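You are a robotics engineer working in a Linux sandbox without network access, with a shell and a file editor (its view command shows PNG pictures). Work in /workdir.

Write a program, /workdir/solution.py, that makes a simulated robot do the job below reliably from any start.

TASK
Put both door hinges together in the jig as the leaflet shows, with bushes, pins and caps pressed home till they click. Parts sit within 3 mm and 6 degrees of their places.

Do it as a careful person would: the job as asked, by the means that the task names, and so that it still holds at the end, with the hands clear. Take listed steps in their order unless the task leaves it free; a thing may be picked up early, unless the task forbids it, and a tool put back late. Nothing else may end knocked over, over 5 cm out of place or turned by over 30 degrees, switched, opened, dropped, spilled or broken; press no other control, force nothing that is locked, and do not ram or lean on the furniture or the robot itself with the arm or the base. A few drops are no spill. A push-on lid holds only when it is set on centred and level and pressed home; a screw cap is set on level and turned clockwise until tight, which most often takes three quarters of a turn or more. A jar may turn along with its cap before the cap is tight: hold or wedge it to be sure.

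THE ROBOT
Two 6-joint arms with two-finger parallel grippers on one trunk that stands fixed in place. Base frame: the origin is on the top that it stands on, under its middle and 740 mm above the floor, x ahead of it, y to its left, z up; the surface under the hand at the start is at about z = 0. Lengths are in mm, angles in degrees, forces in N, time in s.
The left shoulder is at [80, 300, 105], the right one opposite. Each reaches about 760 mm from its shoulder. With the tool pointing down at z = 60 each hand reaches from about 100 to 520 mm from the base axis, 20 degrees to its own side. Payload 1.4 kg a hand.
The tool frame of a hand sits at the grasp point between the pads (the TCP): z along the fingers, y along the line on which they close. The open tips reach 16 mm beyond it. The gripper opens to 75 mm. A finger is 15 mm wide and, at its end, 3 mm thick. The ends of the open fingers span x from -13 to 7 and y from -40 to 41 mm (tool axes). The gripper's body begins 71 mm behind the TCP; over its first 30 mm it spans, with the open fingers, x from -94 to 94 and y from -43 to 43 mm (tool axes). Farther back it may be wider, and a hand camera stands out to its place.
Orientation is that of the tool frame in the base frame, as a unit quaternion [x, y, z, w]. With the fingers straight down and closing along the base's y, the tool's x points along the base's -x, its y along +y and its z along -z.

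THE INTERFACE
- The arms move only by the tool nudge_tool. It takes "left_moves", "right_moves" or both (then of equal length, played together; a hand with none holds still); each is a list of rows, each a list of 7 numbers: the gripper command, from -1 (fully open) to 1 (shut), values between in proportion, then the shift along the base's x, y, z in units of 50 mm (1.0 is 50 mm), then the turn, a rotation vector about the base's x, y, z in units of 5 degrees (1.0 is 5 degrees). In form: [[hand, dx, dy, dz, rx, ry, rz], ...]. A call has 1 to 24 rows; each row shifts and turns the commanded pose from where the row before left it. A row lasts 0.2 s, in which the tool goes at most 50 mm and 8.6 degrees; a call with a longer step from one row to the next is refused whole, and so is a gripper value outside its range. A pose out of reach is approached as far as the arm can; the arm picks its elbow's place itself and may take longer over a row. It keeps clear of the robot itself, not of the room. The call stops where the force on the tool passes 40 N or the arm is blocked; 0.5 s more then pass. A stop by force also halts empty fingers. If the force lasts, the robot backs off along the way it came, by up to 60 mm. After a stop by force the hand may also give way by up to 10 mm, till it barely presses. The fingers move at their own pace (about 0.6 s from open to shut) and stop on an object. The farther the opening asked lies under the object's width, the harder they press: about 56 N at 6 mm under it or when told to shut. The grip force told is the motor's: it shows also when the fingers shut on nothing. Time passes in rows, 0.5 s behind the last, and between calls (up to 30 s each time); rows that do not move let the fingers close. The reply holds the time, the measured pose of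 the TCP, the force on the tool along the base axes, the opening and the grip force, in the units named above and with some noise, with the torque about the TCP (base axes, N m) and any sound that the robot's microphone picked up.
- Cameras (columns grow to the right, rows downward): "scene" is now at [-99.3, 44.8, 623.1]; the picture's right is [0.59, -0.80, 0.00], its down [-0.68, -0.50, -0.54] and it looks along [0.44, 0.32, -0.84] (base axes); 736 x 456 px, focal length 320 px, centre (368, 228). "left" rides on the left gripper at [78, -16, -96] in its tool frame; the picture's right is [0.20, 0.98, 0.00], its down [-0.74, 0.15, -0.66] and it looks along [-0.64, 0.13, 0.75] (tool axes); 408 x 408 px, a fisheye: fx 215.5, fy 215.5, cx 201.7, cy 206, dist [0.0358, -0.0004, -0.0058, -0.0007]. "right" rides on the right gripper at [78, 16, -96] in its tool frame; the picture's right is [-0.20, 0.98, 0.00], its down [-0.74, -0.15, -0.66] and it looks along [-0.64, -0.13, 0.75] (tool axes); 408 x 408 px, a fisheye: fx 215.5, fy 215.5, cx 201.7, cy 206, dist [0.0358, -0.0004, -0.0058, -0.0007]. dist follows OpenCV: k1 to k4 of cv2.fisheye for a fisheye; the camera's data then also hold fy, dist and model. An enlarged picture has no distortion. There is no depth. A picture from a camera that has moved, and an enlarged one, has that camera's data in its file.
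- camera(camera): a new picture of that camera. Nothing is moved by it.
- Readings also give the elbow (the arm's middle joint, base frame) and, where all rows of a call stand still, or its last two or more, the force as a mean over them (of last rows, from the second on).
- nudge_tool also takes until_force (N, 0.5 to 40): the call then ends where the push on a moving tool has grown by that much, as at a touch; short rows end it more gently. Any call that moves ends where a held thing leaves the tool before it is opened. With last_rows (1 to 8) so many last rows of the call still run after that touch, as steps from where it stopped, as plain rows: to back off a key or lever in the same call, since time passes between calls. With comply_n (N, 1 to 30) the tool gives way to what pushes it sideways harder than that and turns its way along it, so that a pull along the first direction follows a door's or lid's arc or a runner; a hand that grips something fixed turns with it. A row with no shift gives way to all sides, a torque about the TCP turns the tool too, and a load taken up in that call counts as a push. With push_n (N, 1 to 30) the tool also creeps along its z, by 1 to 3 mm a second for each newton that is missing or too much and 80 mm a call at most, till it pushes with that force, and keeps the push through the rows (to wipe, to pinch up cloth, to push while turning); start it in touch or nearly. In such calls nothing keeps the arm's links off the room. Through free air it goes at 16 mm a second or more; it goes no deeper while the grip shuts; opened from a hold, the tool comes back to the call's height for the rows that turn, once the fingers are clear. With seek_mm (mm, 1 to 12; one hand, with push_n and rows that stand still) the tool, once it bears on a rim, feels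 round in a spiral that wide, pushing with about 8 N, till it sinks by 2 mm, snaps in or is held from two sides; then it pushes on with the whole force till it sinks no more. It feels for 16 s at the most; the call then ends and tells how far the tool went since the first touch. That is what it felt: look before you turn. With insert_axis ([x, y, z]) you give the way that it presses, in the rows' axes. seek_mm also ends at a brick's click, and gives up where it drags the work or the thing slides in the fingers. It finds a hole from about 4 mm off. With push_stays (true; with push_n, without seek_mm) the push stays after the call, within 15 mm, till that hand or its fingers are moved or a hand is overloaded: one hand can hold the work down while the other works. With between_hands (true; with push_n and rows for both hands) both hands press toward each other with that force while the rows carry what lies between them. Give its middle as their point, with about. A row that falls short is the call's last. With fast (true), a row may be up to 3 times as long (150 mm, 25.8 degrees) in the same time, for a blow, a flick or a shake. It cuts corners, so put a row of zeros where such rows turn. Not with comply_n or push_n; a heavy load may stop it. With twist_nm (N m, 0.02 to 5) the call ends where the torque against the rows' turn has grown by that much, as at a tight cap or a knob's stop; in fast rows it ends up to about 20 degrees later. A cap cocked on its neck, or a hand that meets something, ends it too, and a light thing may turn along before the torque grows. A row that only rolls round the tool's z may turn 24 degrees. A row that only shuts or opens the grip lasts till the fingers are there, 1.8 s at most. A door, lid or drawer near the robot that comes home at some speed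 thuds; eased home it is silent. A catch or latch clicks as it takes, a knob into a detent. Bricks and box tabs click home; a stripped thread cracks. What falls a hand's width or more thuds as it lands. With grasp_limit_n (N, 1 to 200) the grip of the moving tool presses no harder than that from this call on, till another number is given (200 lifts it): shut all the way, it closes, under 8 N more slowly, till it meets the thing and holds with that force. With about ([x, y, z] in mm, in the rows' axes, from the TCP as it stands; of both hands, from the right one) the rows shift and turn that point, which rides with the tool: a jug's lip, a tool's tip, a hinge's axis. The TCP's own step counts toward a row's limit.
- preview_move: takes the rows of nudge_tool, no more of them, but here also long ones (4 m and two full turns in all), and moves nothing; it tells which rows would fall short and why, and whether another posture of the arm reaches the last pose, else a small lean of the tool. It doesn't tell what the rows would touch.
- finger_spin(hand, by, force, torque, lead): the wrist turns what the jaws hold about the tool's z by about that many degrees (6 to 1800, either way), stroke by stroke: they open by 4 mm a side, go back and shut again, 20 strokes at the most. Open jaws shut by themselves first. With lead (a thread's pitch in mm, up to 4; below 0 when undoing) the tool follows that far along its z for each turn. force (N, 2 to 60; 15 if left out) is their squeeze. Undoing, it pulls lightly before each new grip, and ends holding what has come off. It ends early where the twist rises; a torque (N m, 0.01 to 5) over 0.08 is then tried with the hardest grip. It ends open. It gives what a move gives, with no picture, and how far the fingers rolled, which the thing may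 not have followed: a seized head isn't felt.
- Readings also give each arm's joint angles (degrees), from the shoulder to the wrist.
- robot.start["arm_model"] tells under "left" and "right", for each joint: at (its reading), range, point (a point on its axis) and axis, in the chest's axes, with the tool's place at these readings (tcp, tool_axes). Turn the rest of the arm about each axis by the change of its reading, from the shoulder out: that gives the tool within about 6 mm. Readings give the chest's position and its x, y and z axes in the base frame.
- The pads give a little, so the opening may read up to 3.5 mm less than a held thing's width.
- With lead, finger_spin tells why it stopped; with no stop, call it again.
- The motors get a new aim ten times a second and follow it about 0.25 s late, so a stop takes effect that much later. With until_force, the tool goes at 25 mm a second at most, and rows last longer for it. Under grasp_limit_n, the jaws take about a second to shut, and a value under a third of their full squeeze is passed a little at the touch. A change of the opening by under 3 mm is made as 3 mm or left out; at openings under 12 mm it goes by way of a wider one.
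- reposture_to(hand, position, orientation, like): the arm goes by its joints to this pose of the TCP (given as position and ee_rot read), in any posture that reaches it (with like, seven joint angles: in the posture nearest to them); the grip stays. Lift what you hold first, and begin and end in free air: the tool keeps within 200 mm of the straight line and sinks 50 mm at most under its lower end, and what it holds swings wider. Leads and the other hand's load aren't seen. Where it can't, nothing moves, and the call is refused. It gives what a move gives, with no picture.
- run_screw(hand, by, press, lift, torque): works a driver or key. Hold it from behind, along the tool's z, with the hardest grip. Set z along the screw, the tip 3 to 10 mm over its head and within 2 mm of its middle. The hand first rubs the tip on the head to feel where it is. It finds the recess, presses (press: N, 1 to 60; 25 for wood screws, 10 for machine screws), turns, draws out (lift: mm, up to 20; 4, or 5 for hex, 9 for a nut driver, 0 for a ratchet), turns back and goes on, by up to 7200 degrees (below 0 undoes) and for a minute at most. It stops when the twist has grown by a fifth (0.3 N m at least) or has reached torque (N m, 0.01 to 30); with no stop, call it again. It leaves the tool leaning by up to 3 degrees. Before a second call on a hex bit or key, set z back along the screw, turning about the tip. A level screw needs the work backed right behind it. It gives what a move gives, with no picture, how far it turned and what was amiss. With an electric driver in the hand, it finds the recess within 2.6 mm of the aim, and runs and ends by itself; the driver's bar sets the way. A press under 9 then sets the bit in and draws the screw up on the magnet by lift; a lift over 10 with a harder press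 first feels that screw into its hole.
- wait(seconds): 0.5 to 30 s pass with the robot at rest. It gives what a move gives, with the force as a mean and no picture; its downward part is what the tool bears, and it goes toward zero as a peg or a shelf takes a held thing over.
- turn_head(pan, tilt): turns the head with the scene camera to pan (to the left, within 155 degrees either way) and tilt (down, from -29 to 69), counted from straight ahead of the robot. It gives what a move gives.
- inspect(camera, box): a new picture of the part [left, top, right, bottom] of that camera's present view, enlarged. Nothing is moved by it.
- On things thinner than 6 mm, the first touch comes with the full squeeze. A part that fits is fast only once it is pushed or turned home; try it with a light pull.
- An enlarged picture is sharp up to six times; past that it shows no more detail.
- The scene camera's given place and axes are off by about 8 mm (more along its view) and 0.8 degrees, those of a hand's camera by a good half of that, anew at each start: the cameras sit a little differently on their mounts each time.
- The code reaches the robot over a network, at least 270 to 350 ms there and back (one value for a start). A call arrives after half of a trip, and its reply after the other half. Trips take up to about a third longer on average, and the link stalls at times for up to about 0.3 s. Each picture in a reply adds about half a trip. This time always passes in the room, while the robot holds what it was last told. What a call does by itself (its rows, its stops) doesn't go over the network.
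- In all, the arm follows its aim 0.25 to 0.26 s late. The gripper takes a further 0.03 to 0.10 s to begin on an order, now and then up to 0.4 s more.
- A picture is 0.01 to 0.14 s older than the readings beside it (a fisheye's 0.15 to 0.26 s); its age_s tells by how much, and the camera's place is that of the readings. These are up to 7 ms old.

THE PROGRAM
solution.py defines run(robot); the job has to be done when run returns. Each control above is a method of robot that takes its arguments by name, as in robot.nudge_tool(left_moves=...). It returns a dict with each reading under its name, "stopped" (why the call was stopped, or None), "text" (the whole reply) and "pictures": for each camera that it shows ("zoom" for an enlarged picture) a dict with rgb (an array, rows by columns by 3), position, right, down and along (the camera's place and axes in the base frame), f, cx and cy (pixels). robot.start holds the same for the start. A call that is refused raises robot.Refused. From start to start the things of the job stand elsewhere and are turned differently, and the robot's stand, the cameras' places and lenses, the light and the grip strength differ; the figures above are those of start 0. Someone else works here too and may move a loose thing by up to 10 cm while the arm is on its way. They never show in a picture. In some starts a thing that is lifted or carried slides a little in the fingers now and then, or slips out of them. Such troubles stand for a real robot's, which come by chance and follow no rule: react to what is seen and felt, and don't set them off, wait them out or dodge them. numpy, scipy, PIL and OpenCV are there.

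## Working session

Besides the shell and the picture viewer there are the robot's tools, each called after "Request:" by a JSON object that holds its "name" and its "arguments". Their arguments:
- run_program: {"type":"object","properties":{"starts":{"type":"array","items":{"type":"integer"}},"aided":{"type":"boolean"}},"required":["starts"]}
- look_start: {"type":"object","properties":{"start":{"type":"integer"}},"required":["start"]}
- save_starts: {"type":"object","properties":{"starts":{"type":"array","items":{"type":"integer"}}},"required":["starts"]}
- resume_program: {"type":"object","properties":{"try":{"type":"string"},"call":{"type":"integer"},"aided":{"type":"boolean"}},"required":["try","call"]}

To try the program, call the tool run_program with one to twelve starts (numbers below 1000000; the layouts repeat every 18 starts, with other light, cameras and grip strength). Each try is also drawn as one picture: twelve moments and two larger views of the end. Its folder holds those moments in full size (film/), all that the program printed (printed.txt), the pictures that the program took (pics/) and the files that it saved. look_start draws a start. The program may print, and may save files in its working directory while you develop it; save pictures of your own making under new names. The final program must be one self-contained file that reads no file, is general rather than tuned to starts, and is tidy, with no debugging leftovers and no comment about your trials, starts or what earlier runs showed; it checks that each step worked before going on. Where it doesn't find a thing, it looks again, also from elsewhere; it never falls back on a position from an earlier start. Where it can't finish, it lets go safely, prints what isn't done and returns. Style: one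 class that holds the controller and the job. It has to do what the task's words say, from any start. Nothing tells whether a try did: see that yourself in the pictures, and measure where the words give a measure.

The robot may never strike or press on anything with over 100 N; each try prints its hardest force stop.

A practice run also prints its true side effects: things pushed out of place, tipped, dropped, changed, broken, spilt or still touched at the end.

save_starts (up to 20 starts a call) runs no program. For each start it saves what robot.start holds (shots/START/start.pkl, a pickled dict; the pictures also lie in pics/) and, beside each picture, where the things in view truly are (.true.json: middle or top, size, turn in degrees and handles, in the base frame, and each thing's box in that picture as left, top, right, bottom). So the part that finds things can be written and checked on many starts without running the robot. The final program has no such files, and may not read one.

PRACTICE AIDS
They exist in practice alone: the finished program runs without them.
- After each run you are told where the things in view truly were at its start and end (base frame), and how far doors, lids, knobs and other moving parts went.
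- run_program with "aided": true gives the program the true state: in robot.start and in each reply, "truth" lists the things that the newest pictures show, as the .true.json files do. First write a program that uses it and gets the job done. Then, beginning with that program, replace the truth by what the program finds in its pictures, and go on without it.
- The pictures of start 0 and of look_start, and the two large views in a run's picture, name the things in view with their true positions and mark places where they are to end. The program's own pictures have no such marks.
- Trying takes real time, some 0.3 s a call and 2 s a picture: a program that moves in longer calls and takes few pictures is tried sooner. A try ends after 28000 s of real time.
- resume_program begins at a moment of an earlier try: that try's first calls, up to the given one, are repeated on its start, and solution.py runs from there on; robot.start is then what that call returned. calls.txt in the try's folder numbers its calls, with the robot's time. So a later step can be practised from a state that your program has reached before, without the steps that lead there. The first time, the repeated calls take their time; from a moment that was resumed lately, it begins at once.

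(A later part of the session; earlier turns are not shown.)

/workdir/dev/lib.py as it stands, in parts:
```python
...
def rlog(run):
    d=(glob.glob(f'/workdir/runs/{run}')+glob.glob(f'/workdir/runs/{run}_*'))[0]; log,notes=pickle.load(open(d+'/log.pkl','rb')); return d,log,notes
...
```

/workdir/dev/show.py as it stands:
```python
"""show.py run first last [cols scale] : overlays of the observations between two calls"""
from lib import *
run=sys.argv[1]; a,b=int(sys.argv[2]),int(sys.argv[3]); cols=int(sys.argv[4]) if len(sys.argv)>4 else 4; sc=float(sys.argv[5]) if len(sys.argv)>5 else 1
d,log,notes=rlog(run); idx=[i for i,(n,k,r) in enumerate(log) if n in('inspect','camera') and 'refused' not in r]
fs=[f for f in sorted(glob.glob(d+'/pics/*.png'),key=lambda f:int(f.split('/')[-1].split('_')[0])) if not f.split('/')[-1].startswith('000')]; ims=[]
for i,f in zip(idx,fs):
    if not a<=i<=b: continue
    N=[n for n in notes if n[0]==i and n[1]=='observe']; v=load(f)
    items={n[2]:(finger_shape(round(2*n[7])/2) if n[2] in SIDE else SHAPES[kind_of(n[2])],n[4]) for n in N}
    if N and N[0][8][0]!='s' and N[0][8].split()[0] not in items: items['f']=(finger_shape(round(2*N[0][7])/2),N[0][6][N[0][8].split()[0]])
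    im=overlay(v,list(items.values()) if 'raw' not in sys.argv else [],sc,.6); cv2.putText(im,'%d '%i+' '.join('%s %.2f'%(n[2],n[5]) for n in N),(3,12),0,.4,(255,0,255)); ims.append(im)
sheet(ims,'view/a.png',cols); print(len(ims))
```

Request:
{"name": "run_program", "arguments": {"starts": [54,55,56,57,58,59,60,61,63,64,65,67]}}

```text
start 54: the program ran to its end; ended at 616 s after 440 calls; force stops 0; side effects: none; picture: runs/039_start54/film.png
truly, at the start (base frame, mm): body leaf middle [82.0, 121.0, 22.0], turned 122.0 degrees; forked door leaf middle [346.0, 115.0, 33.0], turned 62.0 degrees; stop roller middle [347.0, 545.0, 28.0], turned -89.0 degrees; body leaf middle [136.0, -45.0, 22.0], turned 84.0 degrees; forked door leaf middle [344.0, -7.0, 33.0], turned 61.0 degrees; stop roller middle [267.0, 543.0, 28.0], turned -89.0 degrees; hinge bush middle [346.0, 595.0, 36.0], turned -89.0 degrees; hinge pin middle [345.0, 645.0, 32.0], turned -89.0 degrees; roller cap middle [349.0, 495.0, 29.0], turned -89.0 degrees; hinge bush middle [266.0, 593.0, 36.0], turned -89.0 degrees; hinge pin middle [265.0, 643.0, 32.0], turned -89.0 degrees; roller cap middle [269.0, 493.0, 29.0], turned -89.0 degrees; hinge parts board middle [307.0, 569.0, 15.0], turned 91.0 degrees
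truly, at the end (base frame, mm): body leaf middle [190.0, 240.0, 40.0], turned 90.0 degrees; forked door leaf middle [228.0, 240.0, 45.0], turned 90.0 degrees; stop roller middle [238.0, 360.0, 62.0], turned -99.0 degrees; body leaf middle [190.0, 360.0, 40.0], turned 89.0 degrees; forked door leaf middle [228.0, 360.0, 45.0], turned 90.0 degrees; stop roller middle [238.0, 240.0, 62.0], turned -131.0 degrees; hinge bush middle [210.0, 240.0, 36.0], turned -139.0 degrees; hinge pin middle [210.0, 360.0, 40.0], turned -92.0 degrees; roller cap middle [238.0, 240.0, 75.0], turned -119.0 degrees; hinge bush middle [210.0, 360.0, 36.0], turned -100.0 degrees; hinge pin middle [210.0, 240.0, 40.0], turned -150.0 degrees; roller cap middle [238.0, 360.0, 75.0], turned -89.0 degrees; work gloves middle [-149.0, 762.0, 13.0], turned 82.0 degrees; hinge parts board middle [307.0, 569.0, 15.0], turned 91.0 degrees; leaflet middle [-143.0, 291.0, 133.0], turned 87.0 degrees
!! undone {}
real 590 s, cpu 83 s, 441 calls

start 55: the program ran to its end; ended at 687 s after 461 calls; force stops 0; side effects: none; picture: runs/039_start55/film.png
truly, at the start (base frame, mm): body leaf middle [286.0, 191.0, 22.0], turned -93.0 degrees; forked door leaf middle [26.0, 162.0, 33.0], turned -68.0 degrees; stop roller middle [210.0, -361.0, 28.0], turned 120.0 degrees; body leaf middle [289.0, 295.0, 22.0], turned -125.0 degrees; forked door leaf middle [152.0, 156.0, 33.0], turned -55.0 degrees; stop roller middle [279.0, -320.0, 28.0], turned 120.0 degrees; hinge bush middle [235.0, -404.0, 36.0], turned 120.0 degrees; hinge pin middle [260.0, -447.0, 32.0], turned 120.0 degrees; roller cap middle [185.0, -317.0, 29.0], turned 120.0 degrees; hinge bush middle [304.0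, -364.0, 36.0], turned 120.0 degrees; hinge pin middle [329.0, -407.0, 32.0], turned 120.0 degrees; roller cap middle [254.0, -277.0, 29.0], turned 120.0 degrees; hinge parts board middle [257.0, -362.0, 15.0], turned -60.0 degrees; leaflet middle [510.0, -56.0, 133.0], turned -95.0 degrees; work gloves middle [549.0, -512.0, 13.0], turned -98.0 degrees
truly, at the end (base frame, mm): body leaf middle [210.0, -110.0, 40.0], turned -90.0 degrees; forked door leaf middle [172.0, 10.0, 45.0], turned -90.0 degrees; stop roller middle [162.0, -110.0, 62.0], turned -161.0 degrees; body leaf middle [210.0, 10.0, 40.0], turned -90.0 degrees; forked door leaf middle [172.0, -110.0, 45.0], turned -91.0 degrees; stop roller middle [162.0, 10.0, 62.0], turned -70.0 degrees; hinge pin middle [190.0, -110.0, 40.0], turned 180.0 degrees; roller cap middle [162.0, 10.0, 75.0], turned 141.0 degrees; hinge bush middle [190.0, 10.0, 36.0], turned -137.0 degrees; hinge pin middle [190.0, 10.0, 40.0], turned -149.0 degrees; roller cap middle [162.0, -110.0, 75.0], turned -151.0 degrees; scrap tray middle [220.0, 980.0, 15.0], turned -93.0 degrees
!! undone {}
real 572 s, cpu 72 s, 462 calls

start 56: the program ran to its end; ended at 631 s after 446 calls; force stops 0; side effects: none; picture: runs/039_start56/film.png
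truly, at the start (base frame, mm): body leaf middle [148.0, 76.0, 22.0], turned 85.0 degrees; forked door leaf middle [396.0, 112.0, 33.0], turned 108.0 degrees; stop roller middle [164.0, 547.0, 28.0], turned -125.0 degrees; body leaf middle [170.0, -59.0, 22.0], turned 73.0 degrees; forked door leaf middle [348.0, 30.0, 33.0], turned 90.0 degrees; stop roller middle [98.0, 593.0, 28.0], turned -125.0 degrees; hinge bush middle [193.0, 588.0, 36.0], turned -125.0 degrees; hinge pin middle [221.0, 629.0, 32.0], turned -125.0 degrees; roller cap middle [135.0, 506.0, 29.0], turned -125.0 degrees; hinge bush middle [127.0, 634.0, 36.0], turned -125.0 degrees; hinge pin middle [156.0, 675.0, 32.0], turned -125.0 degrees; roller cap middle [70.0, 552.0, 29.0], turned -125.0 degrees; hinge parts board middle [145.0, 591.0, 15.0], turned 55.0 degrees
truly, at the end (base frame, mm): body leaf middle [190.0, 240.0, 40.0], turned 90.0 degrees; forked door leaf middle [228.0, 360.0, 45.0], turned 90.0 degrees; stop roller middle [238.0, 240.0, 62.0], turned 170.0 degrees; body leaf middle [190.0, 360.0, 40.0], turned 90.0 degrees; forked door leaf middle [228.0, 240.0, 45.0], turned 90.0 degrees; stop roller middle [238.0, 360.0, 62.0], turned -170.0 degrees; hinge pin middle [210.0, 360.0, 40.0], turned -150.0 degrees; roller cap middle [238.0, 360.0, 75.0], turned -180.0 degrees; hinge pin middle [210.0, 240.0, 40.0], turned 168.0 degrees; roller cap middle [238.0, 240.0, 75.0], turned 159.0 degrees; work gloves middle [-149.0, 762.0, 13.0], turned 82.0 degrees; hinge parts board middle [146.0, 591.0, 15.0], turned 55.0 degrees; leaflet middle [-133.0, 357.0, 133.0], turned 82.0 degrees
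!! undone {}
real 565 s, cpu 72 s, 447 calls

start 57: the program ran to its end; ended at 2165 s after 726 calls; force stops 1, the hardest at 42 N; side effects: none; picture: runs/039_start57/film.png
truly, at the start (base frame, mm): body leaf middle [130.0, 27.0, 22.0], turned -47.0 degrees; forked door leaf middle [-114.0, -151.0, 33.0], turned -73.0 degrees; stop roller middle [289.0, -498.0, 28.0], turned 145.0 degrees; body leaf middle [44.0, 134.0, 22.0], turned -87.0 degrees; forked door leaf middle [-181.0, -50.0, 33.0], turned -23.0 degrees; stop roller middle [335.0, -432.0, 28.0], turned 145.0 degrees; hinge bush middle [330.0, -527.0, 36.0], turned 145.0 degrees; hinge pin middle [372.0, -555.0, 32.0], turned 145.0 degrees; roller cap middle [248.0, -470.0, 29.0], turned 145.0 degrees; hinge bush middle [376.0, -461.0, 36.0], turned 145.0 degrees; hinge pin middle [417.0, -489.0, 32.0], turned 145.0 degrees; roller cap middle [294.0, -404.0, 29.0], turned 145.0 degrees; hinge parts board middle [333.0, -479.0, 15.0], turned -35.0 degrees; leaflet middle [341.0, 90.0, 133.0], turned -37.0 degrees
truly, at the end (base frame, mm): body leaf middle [296.0, -75.0, 22.0], turned 174.0 degrees; forked door leaf middle [199.0, -239.0, 48.0], turned -45.0 degrees; stop roller middle [289.0, -498.0, 28.0], turned 145.0 degrees; body leaf middle [226.0, -213.0, 44.0], turned -45.0 degrees; stop roller middle [335.0, -432.0, 28.0], turned 145.0 degrees; hinge bush middle [212.0, -226.0, 40.0], turned 177.0 degrees; roller cap middle [248.0, -470.0, 29.0], turned 145.0 degrees; hinge bush middle [298.0, -56.0, 18.0], turned 79.0 degrees; hinge pin middle [417.0, -489.0, 32.0], turned 145.0 degrees; roller cap middle [294.0, -404.0, 29.0], turned 145.0 degrees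; leaflet middle [341.0, 90.0, 133.0], turned -37.0 degrees; hinge parts board middle [333.0, -479.0, 15.0], turned -35.0 degrees
2021, in bark
    def bark(*a): raise KeyboardInterrupt('watchdog')
                  ^^^^^^^^^^^^^^^^^^^^^^^^^^^^^^^^^^^
KeyboardInterrupt: watchdog

!! Traceback (most recent call last):
real 2400 s, cpu 1395 s, 727 calls

start 58: the program ran to its end; ended at 685 s after 432 calls; force stops 0; side effects: none; picture: runs/039_start58/film.png
truly, at the start (base frame, mm): body leaf middle [302.0, -5.0, 22.0], turned -63.0 degrees; forked door leaf middle [104.0, 77.0, 33.0], turned -81.0 degrees; stop roller middle [147.0, -484.0, 28.0], turned 121.0 degrees; body leaf middle [299.0, 133.0, 22.0], turned -130.0 degrees; forked door leaf middle [147.0, 194.0, 33.0], turned -63.0 degrees; stop roller middle [216.0, -443.0, 28.0], turned 121.0 degrees; hinge bush middle [173.0, -527.0, 36.0], turned 121.0 degrees; hinge pin middle [199.0, -570.0, 32.0], turned 121.0 degrees; roller cap middle [122.0, -441.0, 29.0], turned 121.0 degrees; hinge bush middle [242.0, -486.0, 36.0], turned 121.0 degrees; hinge pin middle [267.0, -529.0, 32.0], turned 121.0 degrees; leaflet middle [532.0, -132.0, 133.0], turned -99.0 degrees; hinge parts board middle [194.0, -485.0, 15.0], turned -59.0 degrees; work gloves middle [549.0, -612.0, 13.0], turned -98.0 degrees
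truly, at the end (base frame, mm): body leaf middle [210.0, -210.0, 40.0], turned -90.0 degrees; forked door leaf middle [172.0, -90.0, 45.0], turned -90.0 degrees; stop roller middle [162.0, -90.0, 62.0], turned -130.0 degrees; body leaf middle [210.0, -90.0, 40.0], turned -90.0 degrees; forked door leaf middle [172.0, -210.0, 45.0], turned -90.0 degrees; stop roller middle [162.0, -210.0, 62.0], turned -160.0 degrees; hinge pin middle [190.0, -90.0, 40.0], turned -140.0 degrees; roller cap middle [162.0, -90.0, 75.0], turned -90.0 degrees; hinge pin middle [190.0, -210.0, 40.0], turned -179.0 degrees; roller cap middle [162.0, -210.0, 75.0], turned -154.0 degrees; hinge parts board middle [195.0, -485.0, 15.0], turned -59.0 degrees; work gloves middle [549.0, -612.0, 13.0], turned -98.0 degrees
!! undone {}
real 567 s, cpu 72 s, 433 calls

start 59: the program ran to its end; ended at 572 s after 403 calls; force stops 0; side effects: none; picture: runs/039_start59/film.png
truly, at the start (base frame, mm): body leaf middle [185.0, 85.0, 22.0], turned 106.0 degrees; forked door leaf middle [381.0, 83.0, 33.0], turned 100.0 degrees; stop roller middle [167.0, 550.0, 28.0], turned -93.0 degrees; body leaf middle [155.0, -18.0, 22.0], turned 95.0 degrees; forked door leaf middle [328.0, -17.0, 33.0], turned 96.0 degrees; stop roller middle [87.0, 554.0, 28.0], turned -93.0 degrees; hinge bush middle [169.0, 600.0, 36.0], turned -93.0 degrees; hinge pin middle [171.0, 650.0, 32.0], turned -93.0 degrees; roller cap middle [164.0, 500.0, 29.0], turned -93.0 degrees; hinge bush middle [89.0, 604.0, 36.0], turned -93.0 degrees; hinge pin middle [91.0, 654.0, 32.0], turned -93.0 degrees; roller cap middle [84.0, 504.0, 29.0], turned -93.0 degrees; hinge parts board middle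 [128.0, 577.0, 15.0], turned 87.0 degrees
truly, at the end (base frame, mm): body leaf middle [190.0, 240.0, 40.0], turned 90.0 degrees; forked door leaf middle [228.0, 360.0, 45.0], turned 90.0 degrees; stop roller middle [238.0, 360.0, 62.0], turned -131.0 degrees; body leaf middle [191.0, 360.0, 40.0], turned 90.0 degrees; forked door leaf middle [228.0, 240.0, 45.0], turned 90.0 degrees; stop roller middle [238.0, 240.0, 62.0], turned 178.0 degrees; hinge pin middle [210.0, 240.0, 40.0], turned -172.0 degrees; roller cap middle [238.0, 240.0, 75.0], turned -163.0 degrees; hinge pin middle [210.0, 360.0, 40.0], turned -142.0 degrees; roller cap middle [238.0, 360.0, 75.0], turned 179.0 degrees; work gloves middle [-149.0, 762.0, 13.0], turned 82.0 degrees; hinge parts board middle [128.0, 577.0, 15.0], turned 87.0 degrees; leaflet middle [-139.0, 298.0, 133.0], turned 95.0 degrees
!! undone {}
real 537 s, cpu 68 s, 404 calls

start 60: the program ran to its end; ended at 572 s after 396 calls; force stops 0; side effects: none; picture: runs/039_start60/film.png
truly, at the start (base frame, mm): body leaf middle [185.0, 45.0, 22.0], turned -61.0 degrees; forked door leaf middle [78.0, -74.0, 33.0], turned -53.0 degrees; stop roller middle [335.0, -469.0, 28.0], turned 108.0 degrees; body leaf middle [35.0, 133.0, 22.0], turned -17.0 degrees; forked door leaf middle [-84.0, -122.0, 33.0], turned -75.0 degrees; stop roller middle [411.0, -445.0, 28.0], turned 108.0 degrees; hinge bush middle [350.0, -517.0, 36.0], turned 108.0 degrees; hinge pin middle [365.0, -564.0, 32.0], turned 108.0 degrees; roller cap middle [320.0, -421.0, 29.0], turned 108.0 degrees; hinge bush middle [426.0, -492.0, 36.0], turned 108.0 degrees; hinge pin middle [441.0, -540.0, 32.0], turned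 108.0 degrees; roller cap middle [396.0, -397.0, 29.0], turned 108.0 degrees; hinge parts board middle [380.0, -481.0, 15.0], turned -72.0 degrees; leaflet middle [523.0, -7.0, 133.0], turned -39.0 degrees
truly, at the end (base frame, mm): body leaf middle [297.0, -212.0, 40.0], turned -45.0 degrees; forked door leaf middle [185.0, -154.0, 45.0], turned -45.0 degrees; stop roller middle [178.0, -161.0, 62.0], turned 164.0 degrees; body leaf middle [212.0, -127.0, 40.0], turned -45.0 degrees; forked door leaf middle [270.0, -239.0, 45.0], turned -45.0 degrees; stop roller middle [263.0, -246.0, 62.0], turned -115.0 degrees; hinge pin middle [283.0, -226.0, 40.0], turned 172.0 degrees; roller cap middle [263.0, -246.0, 76.0], turned 144.0 degrees; hinge pin middle [198.0, -141.0, 40.0], turned 162.0 degrees; roller cap middle [178.0, -161.0, 75.0], turned 154.0 degrees; hinge parts board middle [380.0, -481.0, 15.0], turned -72.0 degrees; leaflet middle [523.0, -7.0, 133.0], turned -39.0 degrees
!! undone {}
real 543 s, cpu 70 s, 397 calls

start 61: the program ran to its end; ended at 1572 s after 907 calls; force stops 0; side effects: none; picture: runs/039_start61/film.png
truly, at the start (base frame, mm): body leaf middle [139.0, 60.0, 22.0], turned 77.0 degrees; forked door leaf middle [315.0, 62.0, 33.0], turned 58.0 degrees; stop roller middle [186.0, 610.0, 28.0], turned -57.0 degrees; body leaf middle [196.0, -79.0, 22.0], turned 55.0 degrees; forked door leaf middle [297.0, -38.0, 33.0], turned 73.0 degrees; stop roller middle [119.0, 566.0, 28.0], turned -57.0 degrees; hinge bush middle [159.0, 652.0, 36.0], turned -57.0 degrees; hinge pin middle [132.0, 694.0, 32.0], turned -57.0 degrees; roller cap middle [213.0, 567.0, 29.0], turned -57.0 degrees; hinge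 bush middle [92.0, 608.0, 36.0], turned -57.0 degrees; hinge pin middle [65.0, 651.0, 32.0], turned -57.0 degrees; roller cap middle [146.0, 524.0, 29.0], turned -57.0 degrees; hinge parts board middle [139.0, 609.0, 15.0], turned 123.0 degrees
truly, at the end (base frame, mm): body leaf middle [9.0, 155.0, 22.0], turned 81.0 degrees; forked door leaf middle [315.0, 62.0, 33.0], turned 58.0 degrees; stop roller middle [186.0, 610.0, 28.0], turned -57.0 degrees; body leaf middle [387.0, 425.0, 22.0], turned -18.0 degrees; forked door leaf middle [297.0, -38.0, 33.0], turned 73.0 degrees; roller cap middle [213.0, 567.0, 29.0], turned -57.0 degrees; hinge pin middle [65.0, 651.0, 32.0], turned -57.0 degrees; work gloves middle [-149.0, 762.0, 13.0], turned 82.0 degrees; hinge parts board middle [139.0, 609.0, 15.0], turned 123.0 degrees; leaflet middle [-145.0, 291.0, 133.0], turned 87.0 degrees
!! undone {'body 0': "patience ('body 0', RuntimeError('the body 0 slipped out'))", 'body 1': "patience ('body 1', RuntimeError('the body 1 slipped out'))"}
real 1061 s, cpu 156 s, 908 calls

start 63: the program ran to its end; ended at 707 s after 450 calls; force stops 0; side effects: none; picture: runs/039_start63/film.png
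truly, at the start (base frame, mm): body leaf middle [81.0, 80.0, 22.0], turned 92.0 degrees; forked door leaf middle [366.0, 108.0, 33.0], turned 95.0 degrees; stop roller middle [301.0, 545.0, 28.0], turned -105.0 degrees; body leaf middle [199.0, 45.0, 22.0], turned 60.0 degrees; forked door leaf middle [344.0, 17.0, 33.0], turned 100.0 degrees; stop roller middle [224.0, 566.0, 28.0], turned -105.0 degrees; hinge bush middle [314.0, 594.0, 36.0], turned -105.0 degrees; hinge pin middle [327.0, 642.0, 32.0], turned -105.0 degrees; roller cap middle [289.0, 497.0, 29.0], turned -105.0 degrees; hinge bush middle [237.0, 614.0, 36.0], turned -105.0 degrees; hinge pin middle [250.0, 662.0, 32.0], turned -105.0 degrees; roller cap middle [211.0, 517.0, 29.0], turned -105.0 degrees; hinge parts board middle [269.0, 580.0, 15.0], turned 75.0 degrees
truly, at the end (base frame, mm): body leaf middle [190.0, 240.0, 40.0], turned 90.0 degrees; forked door leaf middle [228.0, 360.0, 45.0], turned 90.0 degrees; stop roller middle [238.0, 240.0, 62.0], turned -149.0 degrees; body leaf middle [190.0, 360.0, 40.0], turned 90.0 degrees; forked door leaf middle [228.0, 240.0, 45.0], turned 90.0 degrees; stop roller middle [238.0, 360.0, 62.0], turned -130.0 degrees; hinge bush middle [210.0, 240.0, 36.0], turned -152.0 degrees; hinge pin middle [210.0, 240.0, 40.0], turned -151.0 degrees; roller cap middle [238.0, 360.0, 75.0], turned -120.0 degrees; hinge pin middle [210.0, 360.0, 40.0], turned -122.0 degrees; roller cap middle [238.0, 240.0, 75.0], turned -170.0 degrees; work gloves middle [-149.0, 762.0, 13.0], turned 82.0 degrees; hinge parts board middle [269.0, 580.0, 15.0], turned 75.0 degrees; leaflet middle [-137.0, 275.0, 133.0], turned 93.0 degrees
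!! undone {}
real 749 s, cpu 139 s, 451 calls

start 64: the program ran to its end; ended at 736 s after 511 calls; force stops 0; side effects: none; picture: runs/039_start64/film.png
truly, at the start (base frame, mm): body leaf middle [114.0, 33.0, 22.0], turned -6.0 degrees; forked door leaf middle [-84.0, -102.0, 33.0], turned -20.0 degrees; stop roller middle [316.0, -465.0, 28.0], turned 160.0 degrees; body leaf middle [70.0, 140.0, 22.0], turned -48.0 degrees; forked door leaf middle [-146.0, 10.0, 33.0], turned -67.0 degrees; stop roller middle [343.0, -390.0, 28.0], turned 160.0 degrees; hinge bush middle [363.0, -482.0, 36.0], turned 160.0 degrees; hinge pin middle [410.0, -499.0, 32.0], turned 160.0 degrees; roller cap middle [269.0, -448.0, 29.0], turned 160.0 degrees; hinge bush middle [390.0, -407.0, 36.0], turned 160.0 degrees; hinge pin middle [437.0, -424.0, 32.0], turned 160.0 degrees; roller cap middle [296.0, -373.0, 29.0], turned 160.0 degrees; hinge parts board middle [353.0, -436.0, 15.0], turned -20.0 degrees; leaflet middle [420.0, 4.0, 133.0], turned -47.0 degrees
truly, at the end (base frame, mm): body leaf middle [141.0, -128.0, 40.0], turned -45.0 degrees; forked door leaf middle [199.0, -239.0, 45.0], turned -45.0 degrees; stop roller middle [192.0, -246.0, 62.0], turned -95.0 degrees; body leaf middle [226.0, -213.0, 40.0], turned -45.0 degrees; forked door leaf middle [115.0, -155.0, 45.0], turned -45.0 degrees; stop roller middle [108.0, -162.0, 62.0], turned -115.0 degrees; hinge pin middle [212.0, -226.0, 40.0], turned -155.0 degrees; roller cap middle [192.0, -246.0, 75.0], turned -155.0 degrees; hinge bush middle [127.0, -142.0, 36.0], turned 164.0 degrees; hinge pin middle [127.0, -142.0, 40.0], turned -135.0 degrees; roller cap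 middle [108.0, -162.0, 75.0], turned -125.0 degrees; hinge parts board middle [353.0, -436.0, 15.0], turned -20.0 degrees
!! undone {}
real 659 s, cpu 94 s, 512 calls

start 65: the program ran to its end; ended at 602 s after 423 calls; force stops 0; side effects: none; picture: runs/039_start65/film.png
truly, at the start (base frame, mm): body leaf middle [174.0, 105.0, 22.0], turned 66.0 degrees; forked door leaf middle [332.0, 110.0, 33.0], turned 92.0 degrees; stop roller middle [399.0, 577.0, 28.0], turned -84.0 degrees; body leaf middle [104.0, -35.0, 22.0], turned 56.0 degrees; forked door leaf middle [336.0, -27.0, 33.0], turned 109.0 degrees; stop roller middle [320.0, 569.0, 28.0], turned -84.0 degrees; hinge bush middle [394.0, 627.0, 36.0], turned -84.0 degrees; hinge pin middle [389.0, 677.0, 32.0], turned -84.0 degrees; roller cap middle [405.0, 527.0, 29.0], turned -84.0 degrees; hinge bush middle [315.0, 619.0, 36.0], turned -84.0 degrees; hinge pin middle [310.0, 668.0, 32.0], turned -84.0 degrees; roller cap middle [325.0, 519.0, 29.0], turned -84.0 degrees; hinge parts board middle [357.0, 598.0, 15.0], turned 96.0 degrees; work gloves middle [-149.0, 762.0, 13.0], turned 82.0 degrees; leaflet middle [-155.0, 385.0, 133.0], turned 91.0 degrees
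truly, at the end (base frame, mm): body leaf middle [190.0, 240.0, 40.0], turned 90.0 degrees; forked door leaf middle [228.0, 360.0, 45.0], turned 90.0 degrees; stop roller middle [238.0, 240.0, 62.0], turned -22.0 degrees; body leaf middle [190.0, 360.0, 40.0], turned 90.0 degrees; forked door leaf middle [228.0, 240.0, 45.0], turned 90.0 degrees; stop roller middle [238.0, 360.0, 62.0], turned 1.0 degrees; hinge bush middle [210.0, 240.0, 36.0], turned -110.0 degrees; hinge pin middle [210.0, 240.0, 40.0], turned -119.0 degrees; roller cap middle [238.0, 240.0, 75.0], turned 120.0 degrees; hinge bush middle [210.0, 360.0, 36.0], turned 22.0 degrees; hinge pin middle [210.0, 360.0, 40.0], turned -89.0 degrees; roller cap middle [238.0, 360.0, 75.0], turned -89.0 degrees; work gloves middle [-149.0, 762.0, 13.0], turned 82.0 degrees; leaflet middle [-155.0, 385.0, 133.0], turned 91.0 degrees; hinge parts board middle [357.0, 598.0, 15.0], turned 96.0 degrees
!! undone {}
real 535 s, cpu 66 s, 424 calls

start 67: the program ran to its end; ended at 612 s after 416 calls; force stops 0; side effects: none; picture: runs/039_start67/film.png
truly, at the start (base frame, mm): body leaf middle [85.0, -476.0, 22.0], turned 111.0 degrees; forked door leaf middle [374.0, -377.0, 33.0], turned 61.0 degrees; stop roller middle [282.0, 28.0, 28.0], turned -88.0 degrees; body leaf middle [215.0, -462.0, 22.0], turned 94.0 degrees; forked door leaf middle [224.0, -563.0, 33.0], turned 76.0 degrees; stop roller middle [203.0, 25.0, 28.0], turned -88.0 degrees; hinge bush middle [281.0, 78.0, 36.0], turned -88.0 degrees; hinge pin middle [279.0, 128.0, 32.0], turned -88.0 degrees; roller cap middle [284.0, -22.0, 29.0], turned -88.0 degrees; hinge bush middle [201.0, 75.0, 36.0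], turned -88.0 degrees; hinge pin middle [199.0, 125.0, 32.0], turned -88.0 degrees; roller cap middle [204.0, -25.0, 29.0], turned -88.0 degrees; hinge parts board middle [242.0, 52.0, 15.0], turned 92.0 degrees
truly, at the end (base frame, mm): body leaf middle [190.0, -310.0, 40.0], turned 90.0 degrees; forked door leaf middle [228.0, -190.0, 45.0], turned 90.0 degrees; stop roller middle [238.0, -190.0, 62.0], turned -30.0 degrees; body leaf middle [190.0, -190.0, 40.0], turned 89.0 degrees; forked door leaf middle [228.0, -310.0, 45.0], turned 90.0 degrees; stop roller middle [238.0, -310.0, 62.0], turned -180.0 degrees; hinge bush middle [210.0, -310.0, 36.0], turned -172.0 degrees; hinge pin middle [210.0, -310.0, 40.0], turned -179.0 degrees; roller cap middle [238.0, -310.0, 75.0], turned -159.0 degrees; hinge pin middle [210.0, -190.0, 40.0], turned -147.0 degrees; roller cap middle [238.0, -190.0, 75.0], turned -119.0 degrees
!! undone {}
real 528 s, cpu 64 s, 417 calls
```

```bash
cd /workdir; for s in 61; do echo == $s; grep -E "!!|DONE|FAILED|pick|gripped" runs/039_start$s/log.txt | cut -c1-120 | head -90; done
```

```text
== 61
#11 pick body 0 left 14.219374550292699 6.1 [  0.   0. 180.]
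#26 pick body 0 left 16.148820261526325 6.1 [  0.   0. 180.]
#35 gripped 6.4 [-0.41  0.12  0.68 -0.19  0.02 -0.03]
#36 !! body 0 the body 0 slipped out
#40 pick body 0 right 17.498058554196 6.1 [  0. -30.   0.]
#46 pick body 0 left 15.949853673747194 6.1 [  0.   0. 180.]
#57 gripped 6.4 [-1.12 -0.49  1.11 -0.32  0.28 -0.21]
#69 pick body 0 left 16.905167142486043 6.1 [  0.   0. 180.]
#76 gripped 6.4 [ 0.24  1.61 -0.34  0.07 -0.05 -0.17]
#81 !! body 0 the body 0 slipped out
#85 pick body 0 left 16.930801111805557 6.1 [  0.   0. 180.]
#92 gripped 6.4 [ 0.04  2.05 -0.48  0.38  0.    0.11]
#93 !! body 0 the body 0 slipped out
#98 pick body 0 left 17.75484518157 6.1 [  7.85  -0.   179.83]
#105 gripped 6.4 [0.05 0.98 0.87 0.33 0.02 0.26]
#151 !! body 0 the body 0 doesn't go in
#189 !! body 0 the body 0 doesn't go in
#198 pick body 0 left 16.85694350059289 6.1 [  0.   0. 180.]
#205 gripped 6.4 [1.02 1.85 0.35 0.26 0.02 0.11]
#247 !! body 0 the body 0 doesn't go in
#294 !! body 0 the body 0 doesn't go in
#332 !! body 0 the body 0 doesn't go in
#341 pick body 0 left 16.871669000515467 6.1 [ 15.69  -0.   179.32]
#349 gripped 6.4 [ 1.    0.37 -0.32 -0.02 -0.27 -0.24]
#354 !! body 0 the body 0 slipped out
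#358 pick body 0 right 68.12574810777603 25.8 [ 23.51  23.51 -87.75]
#371 gripped 25.6 [ 0.27  0.92 -0.96  0.03 -0.05 -0.15]
#383 pick body 0 right 19.125928321298037 6.1 [  0. -30.   0.]
#393 gripped 6.7 [-0.57 -0.25 -2.3   0.08  0.12 -0.23]
#395 !! body 0 the body 0 slipped out
#395 FAILED body 0 patience ('body 0', RuntimeError('the body 0 slipped out'))
#396 pick body 1 left 30.397231289430508 16.0 [ -7.85  -7.85 -89.75]
#407 gripped 15.5 [-0.74 -0.7   0.2  -0.09  0.15 -0.07]
#417 pick body 1 left 17.277616219469557 6.1 [  0. -10.   0.]
#425 gripped 6.4 [-0.52 -0.64 -0.32 -0.24  0.12  0.09]
#469 !! body 1 the body 1 doesn't go in
#513 !! body 1 the body 1 doesn't go in
#522 pick body 1 left 17.0045256194432 6.1 [  0. -10.   0.]
#530 gripped 6.6 [-2.05 -0.83  0.74 -0.07  0.21 -0.25]
#569 !! body 1 the body 1 doesn't go in
#617 !! body 1 the body 1 doesn't go in
#660 !! body 1 the body 1 doesn't go in
#669 pick body 1 left 15.923909929447763 6.1 [0. 0. 0.]
#676 gripped 6.3 [-0.3  -1.75  0.95 -0.43  0.11 -0.37]
#682 !! unseen body 1
#740 !! body 1 the body 1 doesn't go in
#749 pick body 1 left 18.32169364510273 6.1 [ 0. -5.  0.]
#756 gripped 6.6 [ 0.45 -1.51  0.31 -0.12 -0.07  0.11]
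#815 !! body 1 the body 1 doesn't go in
#874 !! body 1 the body 1 doesn't go in
#883 pick body 1 left 17.599672009413666 6.1 [  0. -10.   0.]
#891 gripped 6.6 [ 0.67  0.15  0.13 -0.03 -0.24 -0.01]
#893 !! body 1 the body 1 slipped out
#893 FAILED body 1 patience ('body 1', RuntimeError('the body 1 slipped out'))
#894 FAILED bush 0 a step before it isn't done
#895 FAILED bush 1 a step before it isn't done
#896 FAILED fork 0 a step before it isn't done
#897 FAILED fork 1 a step before it isn't done
#898 FAILED pin 0 a step before it isn't done
#899 FAILED pin 1 a step before it isn't done
#900 FAILED roller 0 a step before it isn't done
#901 FAILED roller 1 a step before it isn't done
#902 FAILED cap 0 a step before it isn't done
#903 FAILED cap 1 a step before it isn't done
!! undone {'body 0': "patience ('body 0', RuntimeError('the body 0 slipped out'))", 'body 1': "patience ('body 1', Runti
```

```bash
cd /workdir && for s in 57; do echo == $s; grep -E "!!|DONE|FAILED|pick" runs/039_start$s/log.txt | cut -c1-120 | head -60; done; grep -c "!!" runs/039*/log.txt
```

```text
== 57
#18 pick body 0 right 9.846758103823113 6.1 [  0.   0. 180.]
#31 pick body 0 right 9.58890977833585 6.1 [  0.   0. 180.]
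#64 DONE body 0 91.5
#64 pick body 1 right 18.28074236542145 6.1 [  7.85  -0.   179.83]
#87 DONE body 1 125.2
#87 pick bush 0 right 6.432535309141706 22 [ 0. -5.  0.]
#125 DONE bush 0 178.9
#125 pick bush 1 right 6.429028759878381 22 [ 0. -5.  0.]
#142 pick bush 1 right 6.155403100044661 22 [ 0. -5.  0.]
#177 DONE bush 1 251.2
#177 pick fork 1 right 22.78897685333725 30.0 [-11.77  11.77  89.44]
#184 !! fork 1 the right arm was stopped: out of reach
#185 pick fork 1 right 27.374090406991836 30.0 [-7.85  7.85 89.75]
#209 pick body 0 right 26.03866475796795 6.1 [  0.   0. 180.]
#226 pick body 0 right 9.930877222779428 6.1 [  0.   0. 180.]
#234 !! body 0 the body 0 slipped out
#239 pick body 0 right 1502.6455205441948 6.1 [-163.14    0.     76.07]
#245 !! body 0 the right arm was stopped: stopped in row 7 (right hand): the force on the tool passed its limit at 42 N 
#246 pick body 0 right 1502.5055298957707 6.1 [  -0. -110.   -0.]
#251 !! body 0 the body 0 isn't where it was
#256 pick body 0 right 44.729427699420775 6.1 [ 76.07  -0.   163.14]
#263 !! body 0 the body 0 isn't where it was
#371 !! body 0 the body 0 can't be taken where it seems to lie
#579 pick body 0 left 46.66048174286048 6.1 [ 90.    -0.   155.88]
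#590 !! body 0 the left hand met something
#591 pick body 0 left 36.95040009035135 6.1 [ 0. 10.  0.]
#596 !! body 0 the body 0 isn't where it was
#601 !! body 0 the body 0 can't be taken where it seems to lie
#608 pick body 0 right 78.74613258008696 6.1 [  0. 130.   0.]
#617 !! body 0 the body 0 isn't where it was
#617 FAILED fork 0 patience ('body 0', RuntimeError("the body 0 isn't where it was"))
#619 pick body 1 right 9.556465097142757 6.1 [  0.   0. 180.]
#624 !! body 1 the body 1 isn't where it was
#635 pick body 1 right 9.4644964834274 6.1 [  0.   0. 180.]
#640 !! body 1 the body 1 isn't where it was
#652 pick body 1 right 9.490958573288925 6.1 [  0.   0. 180.]
#661 !! body 1 the body 1 slipped out
#670 pick body 1 right 70.55733308300208 6.1 [ 0. 90.  0.]
#673 !! body 1 the body 1 isn't where it was
!! Traceback (most recent call last):
runs/039_start54/log.txt:3
runs/039_start55/log.txt:2
runs/039_start56/log.txt:1
runs/039_start57/log.txt:15
runs/039_start58/log.txt:1
runs/039_start59/log.txt:2
runs/039_start60/log.txt:4
runs/039_start61/log.txt:21
runs/039_start63/log.txt:3
runs/039_start64/log.txt:2
runs/039_start65/log.txt:2
runs/039_start67/log.txt:1
```

```bash
cd /workdir/dev && python3 - <<'E'
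from lib import *
import re
for s in (54,55,56,57,58,59,60,61,63,64,65,67):
    d,log,notes=rlog('039_start%d'%s)
    calls=[int(m[1]) for m in re.finditer(r'#(\d+) gripped',open(d+'/log.txt').read())][:8]
    out=[]
    for c in calls:
        n,k,r=log[c]; h=list(k)[0].split('_')[0]; out.append('%s %.1f/%.0fN'%(h[0],r[h+'_gripper_width'],r[h+'_grip_force']))
    print(s,out)
d,log,notes=rlog('039_start61')
for c in (34,35,36,37,76,77,78,80,81,92,93):
    n,k,r=log[c]
    if 'left_position' in r: print(c,len(k['left_moves']),r['left_position'],r['left_gripper_width'],r['left_grip_force'],r['left_ft_force'],r['stopped'],r.get('heard'))
E
sed -n '/#98 pick/,/#151 /p' ../runs/039_start61/log.txt | cut -c1-130 | grep -v "see jig" | head -60
```

```text
54 ['l 6.6/56N', 'l 15.7/56N', 'l 6.6/56N', 'l 20.6/56N', 'l 20.3/56N', 'l 29.7/56N', 'l 29.7/56N', 'l 29.7/56N']
55 ['l 15.7/53N', 'l 15.7/53N', 'r 20.8/53N', 'r 20.8/53N', 'l 7.2/53N', 'r 29.7/53N', 'r 16.5/53N', 'r 16.6/53N']
56 ['l 6.7/50N', 'l 15.8/49N', 'l 6.7/51N', 'l 20.3/50N', 'l 20.3/50N', 'l 29.6/50N', 'l 29.6/50N', 'l 16.5/49N']
57 ['r 6.6/52N', 'r 6.6/52N', 'r 20.6/52N', 'r 20.6/52N', 'r 20.6/52N', 'r 29.7/52N', 'r 6.6/52N', 'r 6.6/52N']
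58 ['l 15.6/58N', 'r 15.9/58N', 'r 20.8/58N', 'r 20.3/58N', 'r 29.6/58N', 'l 29.6/58N', 'r 29.6/58N', 'r 16.4/57N']
59 ['l 6.8/51N', 'l 15.8/52N', 'l 6.8/51N', 'l 20.2/51N', 'l 20.9/51N', 'l 29.5/51N', 'l 29.5/51N', 'l 16.6/51N']
60 ['r 6.7/56N', 'r 15.7/56N', 'r 20.7/56N', 'r 20.2/56N', 'r 29.7/56N', 'r 29.7/56N', 'r 16.5/56N', 'r 16.4/56N']
61 ['l 6.4/60N', 'l 6.4/60N', 'l 6.4/60N', 'l 6.4/60N', 'l 6.4/60N', 'l 6.4/60N', 'l 6.4/60N', 'r 25.6/60N']
63 ['r 6.9/53N', 'l 6.7/53N', 'l 20.2/53N', 'l 20.2/53N', 'l 29.7/53N', 'l 4.6/53N', 'l 29.7/53N', 'l 29.7/53N']
64 ['r 15.8/56N', 'r 6.7/56N', 'r 20.2/56N', 'r 20.8/56N', 'l 7.3/56N', 'r 6.7/56N', 'r 6.7/56N', 'r 29.6/56N']
65 ['l 6.8/51N', 'l 25.7/52N', 'l 20.8/51N', 'l 20.8/51N', 'l 29.7/51N', 'l 29.7/51N', 'l 16.5/51N', 'l 16.5/51N']
67 ['r 6.8/58N', 'r 15.8/58N', 'r 20.8/58N', 'r 20.2/58N', 'r 29.8/58N', 'r 29.5/58N', 'r 16.5/58N', 'r 16.5/58N']
34 3 [118.8, 84.2, 60.9] 20.0 0.1 [-0.3, -0.3, 1.5] None None
35 1 [119.1, 84.4, 60.9] 6.4 59.7 [-0.1, 0.6, 2.2] None None
36 4 [118.8, 84.1, 87.6] 0.0 45.7 [0.3, 0.1, -2.5] stopped in row 4 (left hand): the held thing left the tool; the commanded pose is now the measured one None
37 2 [118.9, 84.8, 101.9] 0.0 45.8 [-0.3, -0.1, -1.2] None None
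76 1 [350.3, 361.0, 56.1] 6.4 60.2 [-0.8, 0.3, 1.5] None None
77 4 [349.4, 360.8, 77.7] 6.4 60.3 [-2.6, 0.0, -6.4] None None
78 6 [348.3, 360.8, 127.4] 6.4 60.2 [-0.1, 0.2, -4.9] None None
81 12 [296.3, 259.9, 157.3] 0.0 41.4 [3.4, -0.1, 1.7] stopped in row 4 (left hand): the held thing left the tool; the commanded pose is now the measured one None
92 1 [328.5, 314.8, 56.2] 6.4 60.4 [1.1, -0.1, 3.8] None None
93 4 [334.6, 314.7, 79.2] 0.0 46.1 [0.1, 0.5, -2.4] stopped in row 4 (left hand): the held thing left the tool; the commanded pose is now the measured one None
#98 pick body 0 left 17.75484518157 6.1 [  7.85  -0.   179.83]
   #101 see body 0    found 0.66 n 295 holes 0.67 surprise  2.3 [ 1.34 -1.63  0.47  0.45 -0.1   0.54]
   #103 see left      found 0.67 n  93 holes 0.33 surprise 45.7 [-1.99 -0.52  1.59  0.07  0.01  0.2 ]
   #103 see body 0    found 0.66 n 294 holes 0.82 surprise  6.0 [ 0.09  1.63  1.58  0.17  0.08 -0.22]
#104 settle [ 0.08  0.11 -0.39]
#105 gripped 6.4 [0.05 0.98 0.87 0.33 0.02 0.26]
   #108 see body 0    found 0.78 n 264 holes 0.74 surprise 84.7 [1.14 4.21 0.87 0.97 0.3  0.23]
#108 deliver body 0
   #111 see body 0    found 0.74 n 263 holes 0.71 surprise 32.2 [ 1.92  1.86  3.19  0.1  -0.01  0.09]
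#111 off seat [ 1.28  1.55 43.38] 0.3789687083645516 in hand [ 22.56  46.22  45.33   7.24  -1.81 179.53]
#112 settle [-0.42 -0.5  -0.4 ]
   #113 see body 0    found 0.74 n 262 holes 0.75 surprise 19.4 [ 1.56  1.39  2.61  0.06 -0.09  0.05]
#113 off seat [-0.23  0.9  20.37] 0.2332091089085214 in hand [ 22.77  45.96  44.96   7.34  -1.88 179.51]
#114 settle [-0.34 -0.04 -0.55]
   #115 see body 0    found 0.75 n 262 holes 0.73 surprise 12.8 [ 1.25  1.11  2.15  0.04 -0.04  0.05]
#115 off seat [ 0.21  0.79 20.03] 0.30544497655529174 in hand [ 22.91  45.79  44.71   7.39  -1.92 179.49]
#116 feed 1.2 lag 2.5 [-0.06 -0.5   2.52] [-0.1, -2.7, 4.7]
#117 feed 2.4 lag 2.5 [0.36 0.27 2.47] [-0.7, -3.5, 3.2]
#118 feed 3.6 lag 2.5 [0.93 0.62 2.54] [0.3, -1.8, 3.2]
#119 feed 0 lag 2.3 [1.52 0.72 2.32] [0.0, -1.5, 2.1]
#122 settle [ 0.81 -0.64  0.5 ]
#123 settle [-0.19 -0.19 -0.01]
   #124 see body 0    found 0.73 n 268 holes 0.76 surprise 70.9 [ 1.54  1.71  1.65  0.24  0.1  -0.01]
#124 off seat [ 0.04  0.59 20.  ] 0.34511678358893266 in hand [ 23.1   45.53  45.19   7.19  -2.09 179.5 ]
#125 feed 1.2 lag 2.4 [-0.42 -0.18  2.41] [1.7, -0.5, 4.5]
#126 feed 2.4 lag 2.2 [-0.81  0.16  2.23] [-0.7, -2.3, 2.5]
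#127 feed 3.6 lag 2.2 [ 0.29 -0.03  2.17] [1.3, -1.9, 2.2]
#128 feed 0 lag 2.0 [0.78 0.36 2.  ] [0.7, -1.0, 1.5]
#131 settle [ 0.46 -0.49  0.54]
   #132 see body 0    found 0.72 n 268 holes 0.73 surprise 48.0 [ 1.35  1.53  1.91  0.29 -0.07  0.02]
#132 off seat [-0.99 -1.51 20.9 ] 0.5507836994215289 in hand [ 23.19  45.32  45.42   7.22  -2.24 179.49]
#133 feed 1.2 lag 2.0 [-0.18 -0.02  2.02] [-1.7, 0.4, 6.1]
#134 feed 2.4 lag 1.9 [-0.06  0.52  1.95] [-1.2, -1.8, 1.5]
#135 feed 3.6 lag 2.1 [0.15 0.11 2.1 ] [-0.1, -2.6, 1.3]
#136 feed 0 lag 2.2 [ 1.18 -0.06  2.19] [0.3, -2.0, 2.6]
#139 settle [ 1.58 -0.61  0.83]
#140 settle [-0.11  1.15 -0.55]
#141 settle [ 0.06 -0.32 -0.18]
   #142 see body 0    found 0.73 n 268 holes 0.72 surprise 38.2 [ 1.34  1.44  2.14  0.32 -0.12  0.01]
#142 off seat [-0.4   0.12 20.23] 0.07592171165747458 in hand [ 23.26  45.15  45.51   7.34  -2.39 179.48]
#143 feed 1.2 lag 2.0 [ 0.3  -0.73  1.97] [-1.1, -2.3, 4.2]
#144 feed 2.4 lag 1.9 [-0.16 -0.27  1.91] [1.1, -1.8, 2.3]
#145 feed 3.6 lag 1.9 [ 0.24 -0.49  1.89] [1.4, -2.6, 2.9]
#146 feed 1.2 lag 14.4 [ 0.42 -0.8  14.36] [-1.7, -1.8, 20.0]
#147 feed 2.4 lag 14.1 [ 0.61 -0.4  14.1 ] [-1.6, -3.1, 17.1]
#148 feed 3.6 lag 14.6 [ 0.7  -0.48 14.62] [-0.5, -0.4, 16.4]
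#149 feed 0 lag 14.3 [ 0.6  -0.48 14.34] [-1.4, -0.7, 14.1]
#151 !! body 0 the body 0 doesn't go in
```

```bash
cd /workdir/dev && grep -E "see left" ../runs/039_start61/log.txt | cut -c1-130 | head -8; sed -n '/#11 pick/,/#36 /p' ../runs/039_start61/log.txt | cut -c1-130; for s in 54 56 59 63 65; do grep -E "see left" ../runs/039_start$s/log.txt | cut -c1-130 | head -3; done;  python3 show.py 039_start61 11 35 3 1.0
```

```text
   #17 see left      found 0.54 n 181 holes 0.33 surprise 10.5 [ 3.16  1.68  6.8  -0.45  0.68  0.6 ]
   #33 see left      found 0.68 n 123 holes 0.33 surprise 94.7 [-1.11 -1.11  0.97  0.06  0.04  0.41]
   #55 see left      found 0.67 n 121 holes 0.33 surprise 92.2 [-1.56 -0.85  1.6   0.14  0.09  0.59]
   #74 see left      found 0.66 n 122 holes 0.33 surprise 63.9 [-1.69 -0.66  1.33 -0.03 -0.04  0.5 ]
   #90 see left      found 0.69 n 117 holes 0.33 surprise 70.1 [-1.69 -0.68  1.42 -0.06  0.04  0.54]
   #103 see left      found 0.67 n  93 holes 0.33 surprise 45.7 [-1.99 -0.52  1.59  0.07  0.01  0.2 ]
   #203 see left      found 0.66 n 123 holes 0.33 surprise 24.7 [-1.59 -0.01  1.25 -0.19  0.03  0.47]
   #346 see left      found 0.60 n  95 holes 0.33 surprise  8.7 [-1.76  0.26  1.18 -0.11  0.01  0.02]
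#11 pick body 0 left 14.219374550292699 6.1 [  0.   0. 180.]
   #17 see left      found 0.54 n 181 holes 0.33 surprise 10.5 [ 3.16  1.68  6.8  -0.45  0.68  0.6 ]
   #18 see jig       found 0.77 n 1186 holes 0.33 surprise 10.5 [-2.09 10.55  7.89  3.48 -0.89 -1.08]
   #21 see jig       found 0.72 n 1054 holes 0.33 surprise 12.4 [ 5.05  2.39 -1.5   0.25  0.73 -0.3 ]
   #26 see jig       found 0.45 n 1058 holes 0.33 surprise 23.4 [ 2.13 -0.07  2.8   0.27 -0.74  0.05]
#26 pick body 0 left 16.148820261526325 6.1 [  0.   0. 180.]
   #31 see body 0    found 0.55 n 296 holes 0.42 surprise 32.7 [ 17.07 -11.29  -4.06   1.8   -0.8    0.93]
   #31 see body 0    found 0.71 n 296 holes 0.70 surprise 21.3 [20.38 -9.93  8.09  0.89  0.15  1.03]
   #33 see left      found 0.68 n 123 holes 0.33 surprise 94.7 [-1.11 -1.11  0.97  0.06  0.04  0.41]
   #33 see body 0    found 0.70 n 290 holes 0.61 surprise 11.4 [ 0.96  0.36  3.04  0.34 -0.02  0.1 ]
#34 settle [-0.03  0.5  -0.45]
#35 gripped 6.4 [-0.41  0.12  0.68 -0.19  0.02 -0.03]
#36 !! body 0 the body 0 slipped out
   #14 see left      found 0.82 n 183 holes 0.33 surprise 11.4 [-2.09 -4.33 -1.41 -0.86  0.11 -0.59]
   #32 see left      found 0.82 n 122 holes 0.33 surprise  8.1 [ 1.05  0.07 -0.58 -0.1   0.12  0.28]
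   #54 see left      found 0.79 n 135 holes 0.33 surprise 10.0 [ 0.55 -0.11 -0.16 -0.01  0.32 -0.22]
   #17 see left      found 0.87 n 183 holes 0.33 surprise  7.0 [-0.9  -0.76 -1.43 -0.79  0.29 -0.38]
   #33 see left      found 0.67 n 117 holes 0.33 surprise 21.7 [ 1.16  0.1  -0.77 -0.25  0.15  0.52]
   #61 see left      found 0.84 n 154 holes 0.33 surprise 13.6 [ 1.27 -0.32 -1.06 -0.26  0.19 -0.18]
   #14 see left      found 0.86 n 180 holes 0.33 surprise 19.0 [ 0.55 -0.08 -4.73 -1.05  0.82 -0.66]
   #26 see left      found 0.74 n 119 holes 0.33 surprise 32.1 [0.19 0.39 0.27 0.14 0.11 0.71]
   #48 see left      found 0.80 n 141 holes 0.33 surprise 22.6 [ 1.12 -0.29 -0.93 -0.24  0.23 -0.46]
   #53 see left      found 0.85 n 183 holes 0.33 surprise 17.9 [ 6.26 -8.48  1.57 -0.43  1.14 -0.15]
   #67 see left      found 0.84 n 113 holes 0.33 surprise  5.7 [ 1.26 -0.09 -1.17 -0.04  0.05 -0.16]
   #91 see left      found 0.77 n  63 holes 0.33 surprise  3.2 [ 0.77  0.01 -0.37  0.07  0.06  0.03]
   #17 see left      found 0.84 n 185 holes 0.33 surprise 14.6 [-0.28  0.73  2.8  -0.55  0.34 -1.2 ]
   #29 see left      found 0.73 n 112 holes 0.33 surprise 24.6 [ 0.63  0.19 -0.15  0.07  0.17  0.67]
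   #54 see left      found 0.75 n 144 holes 0.33 surprise 10.2 [ 0.33 -0.16 -0.11 -0.33  0.08 -0.16]
7
```

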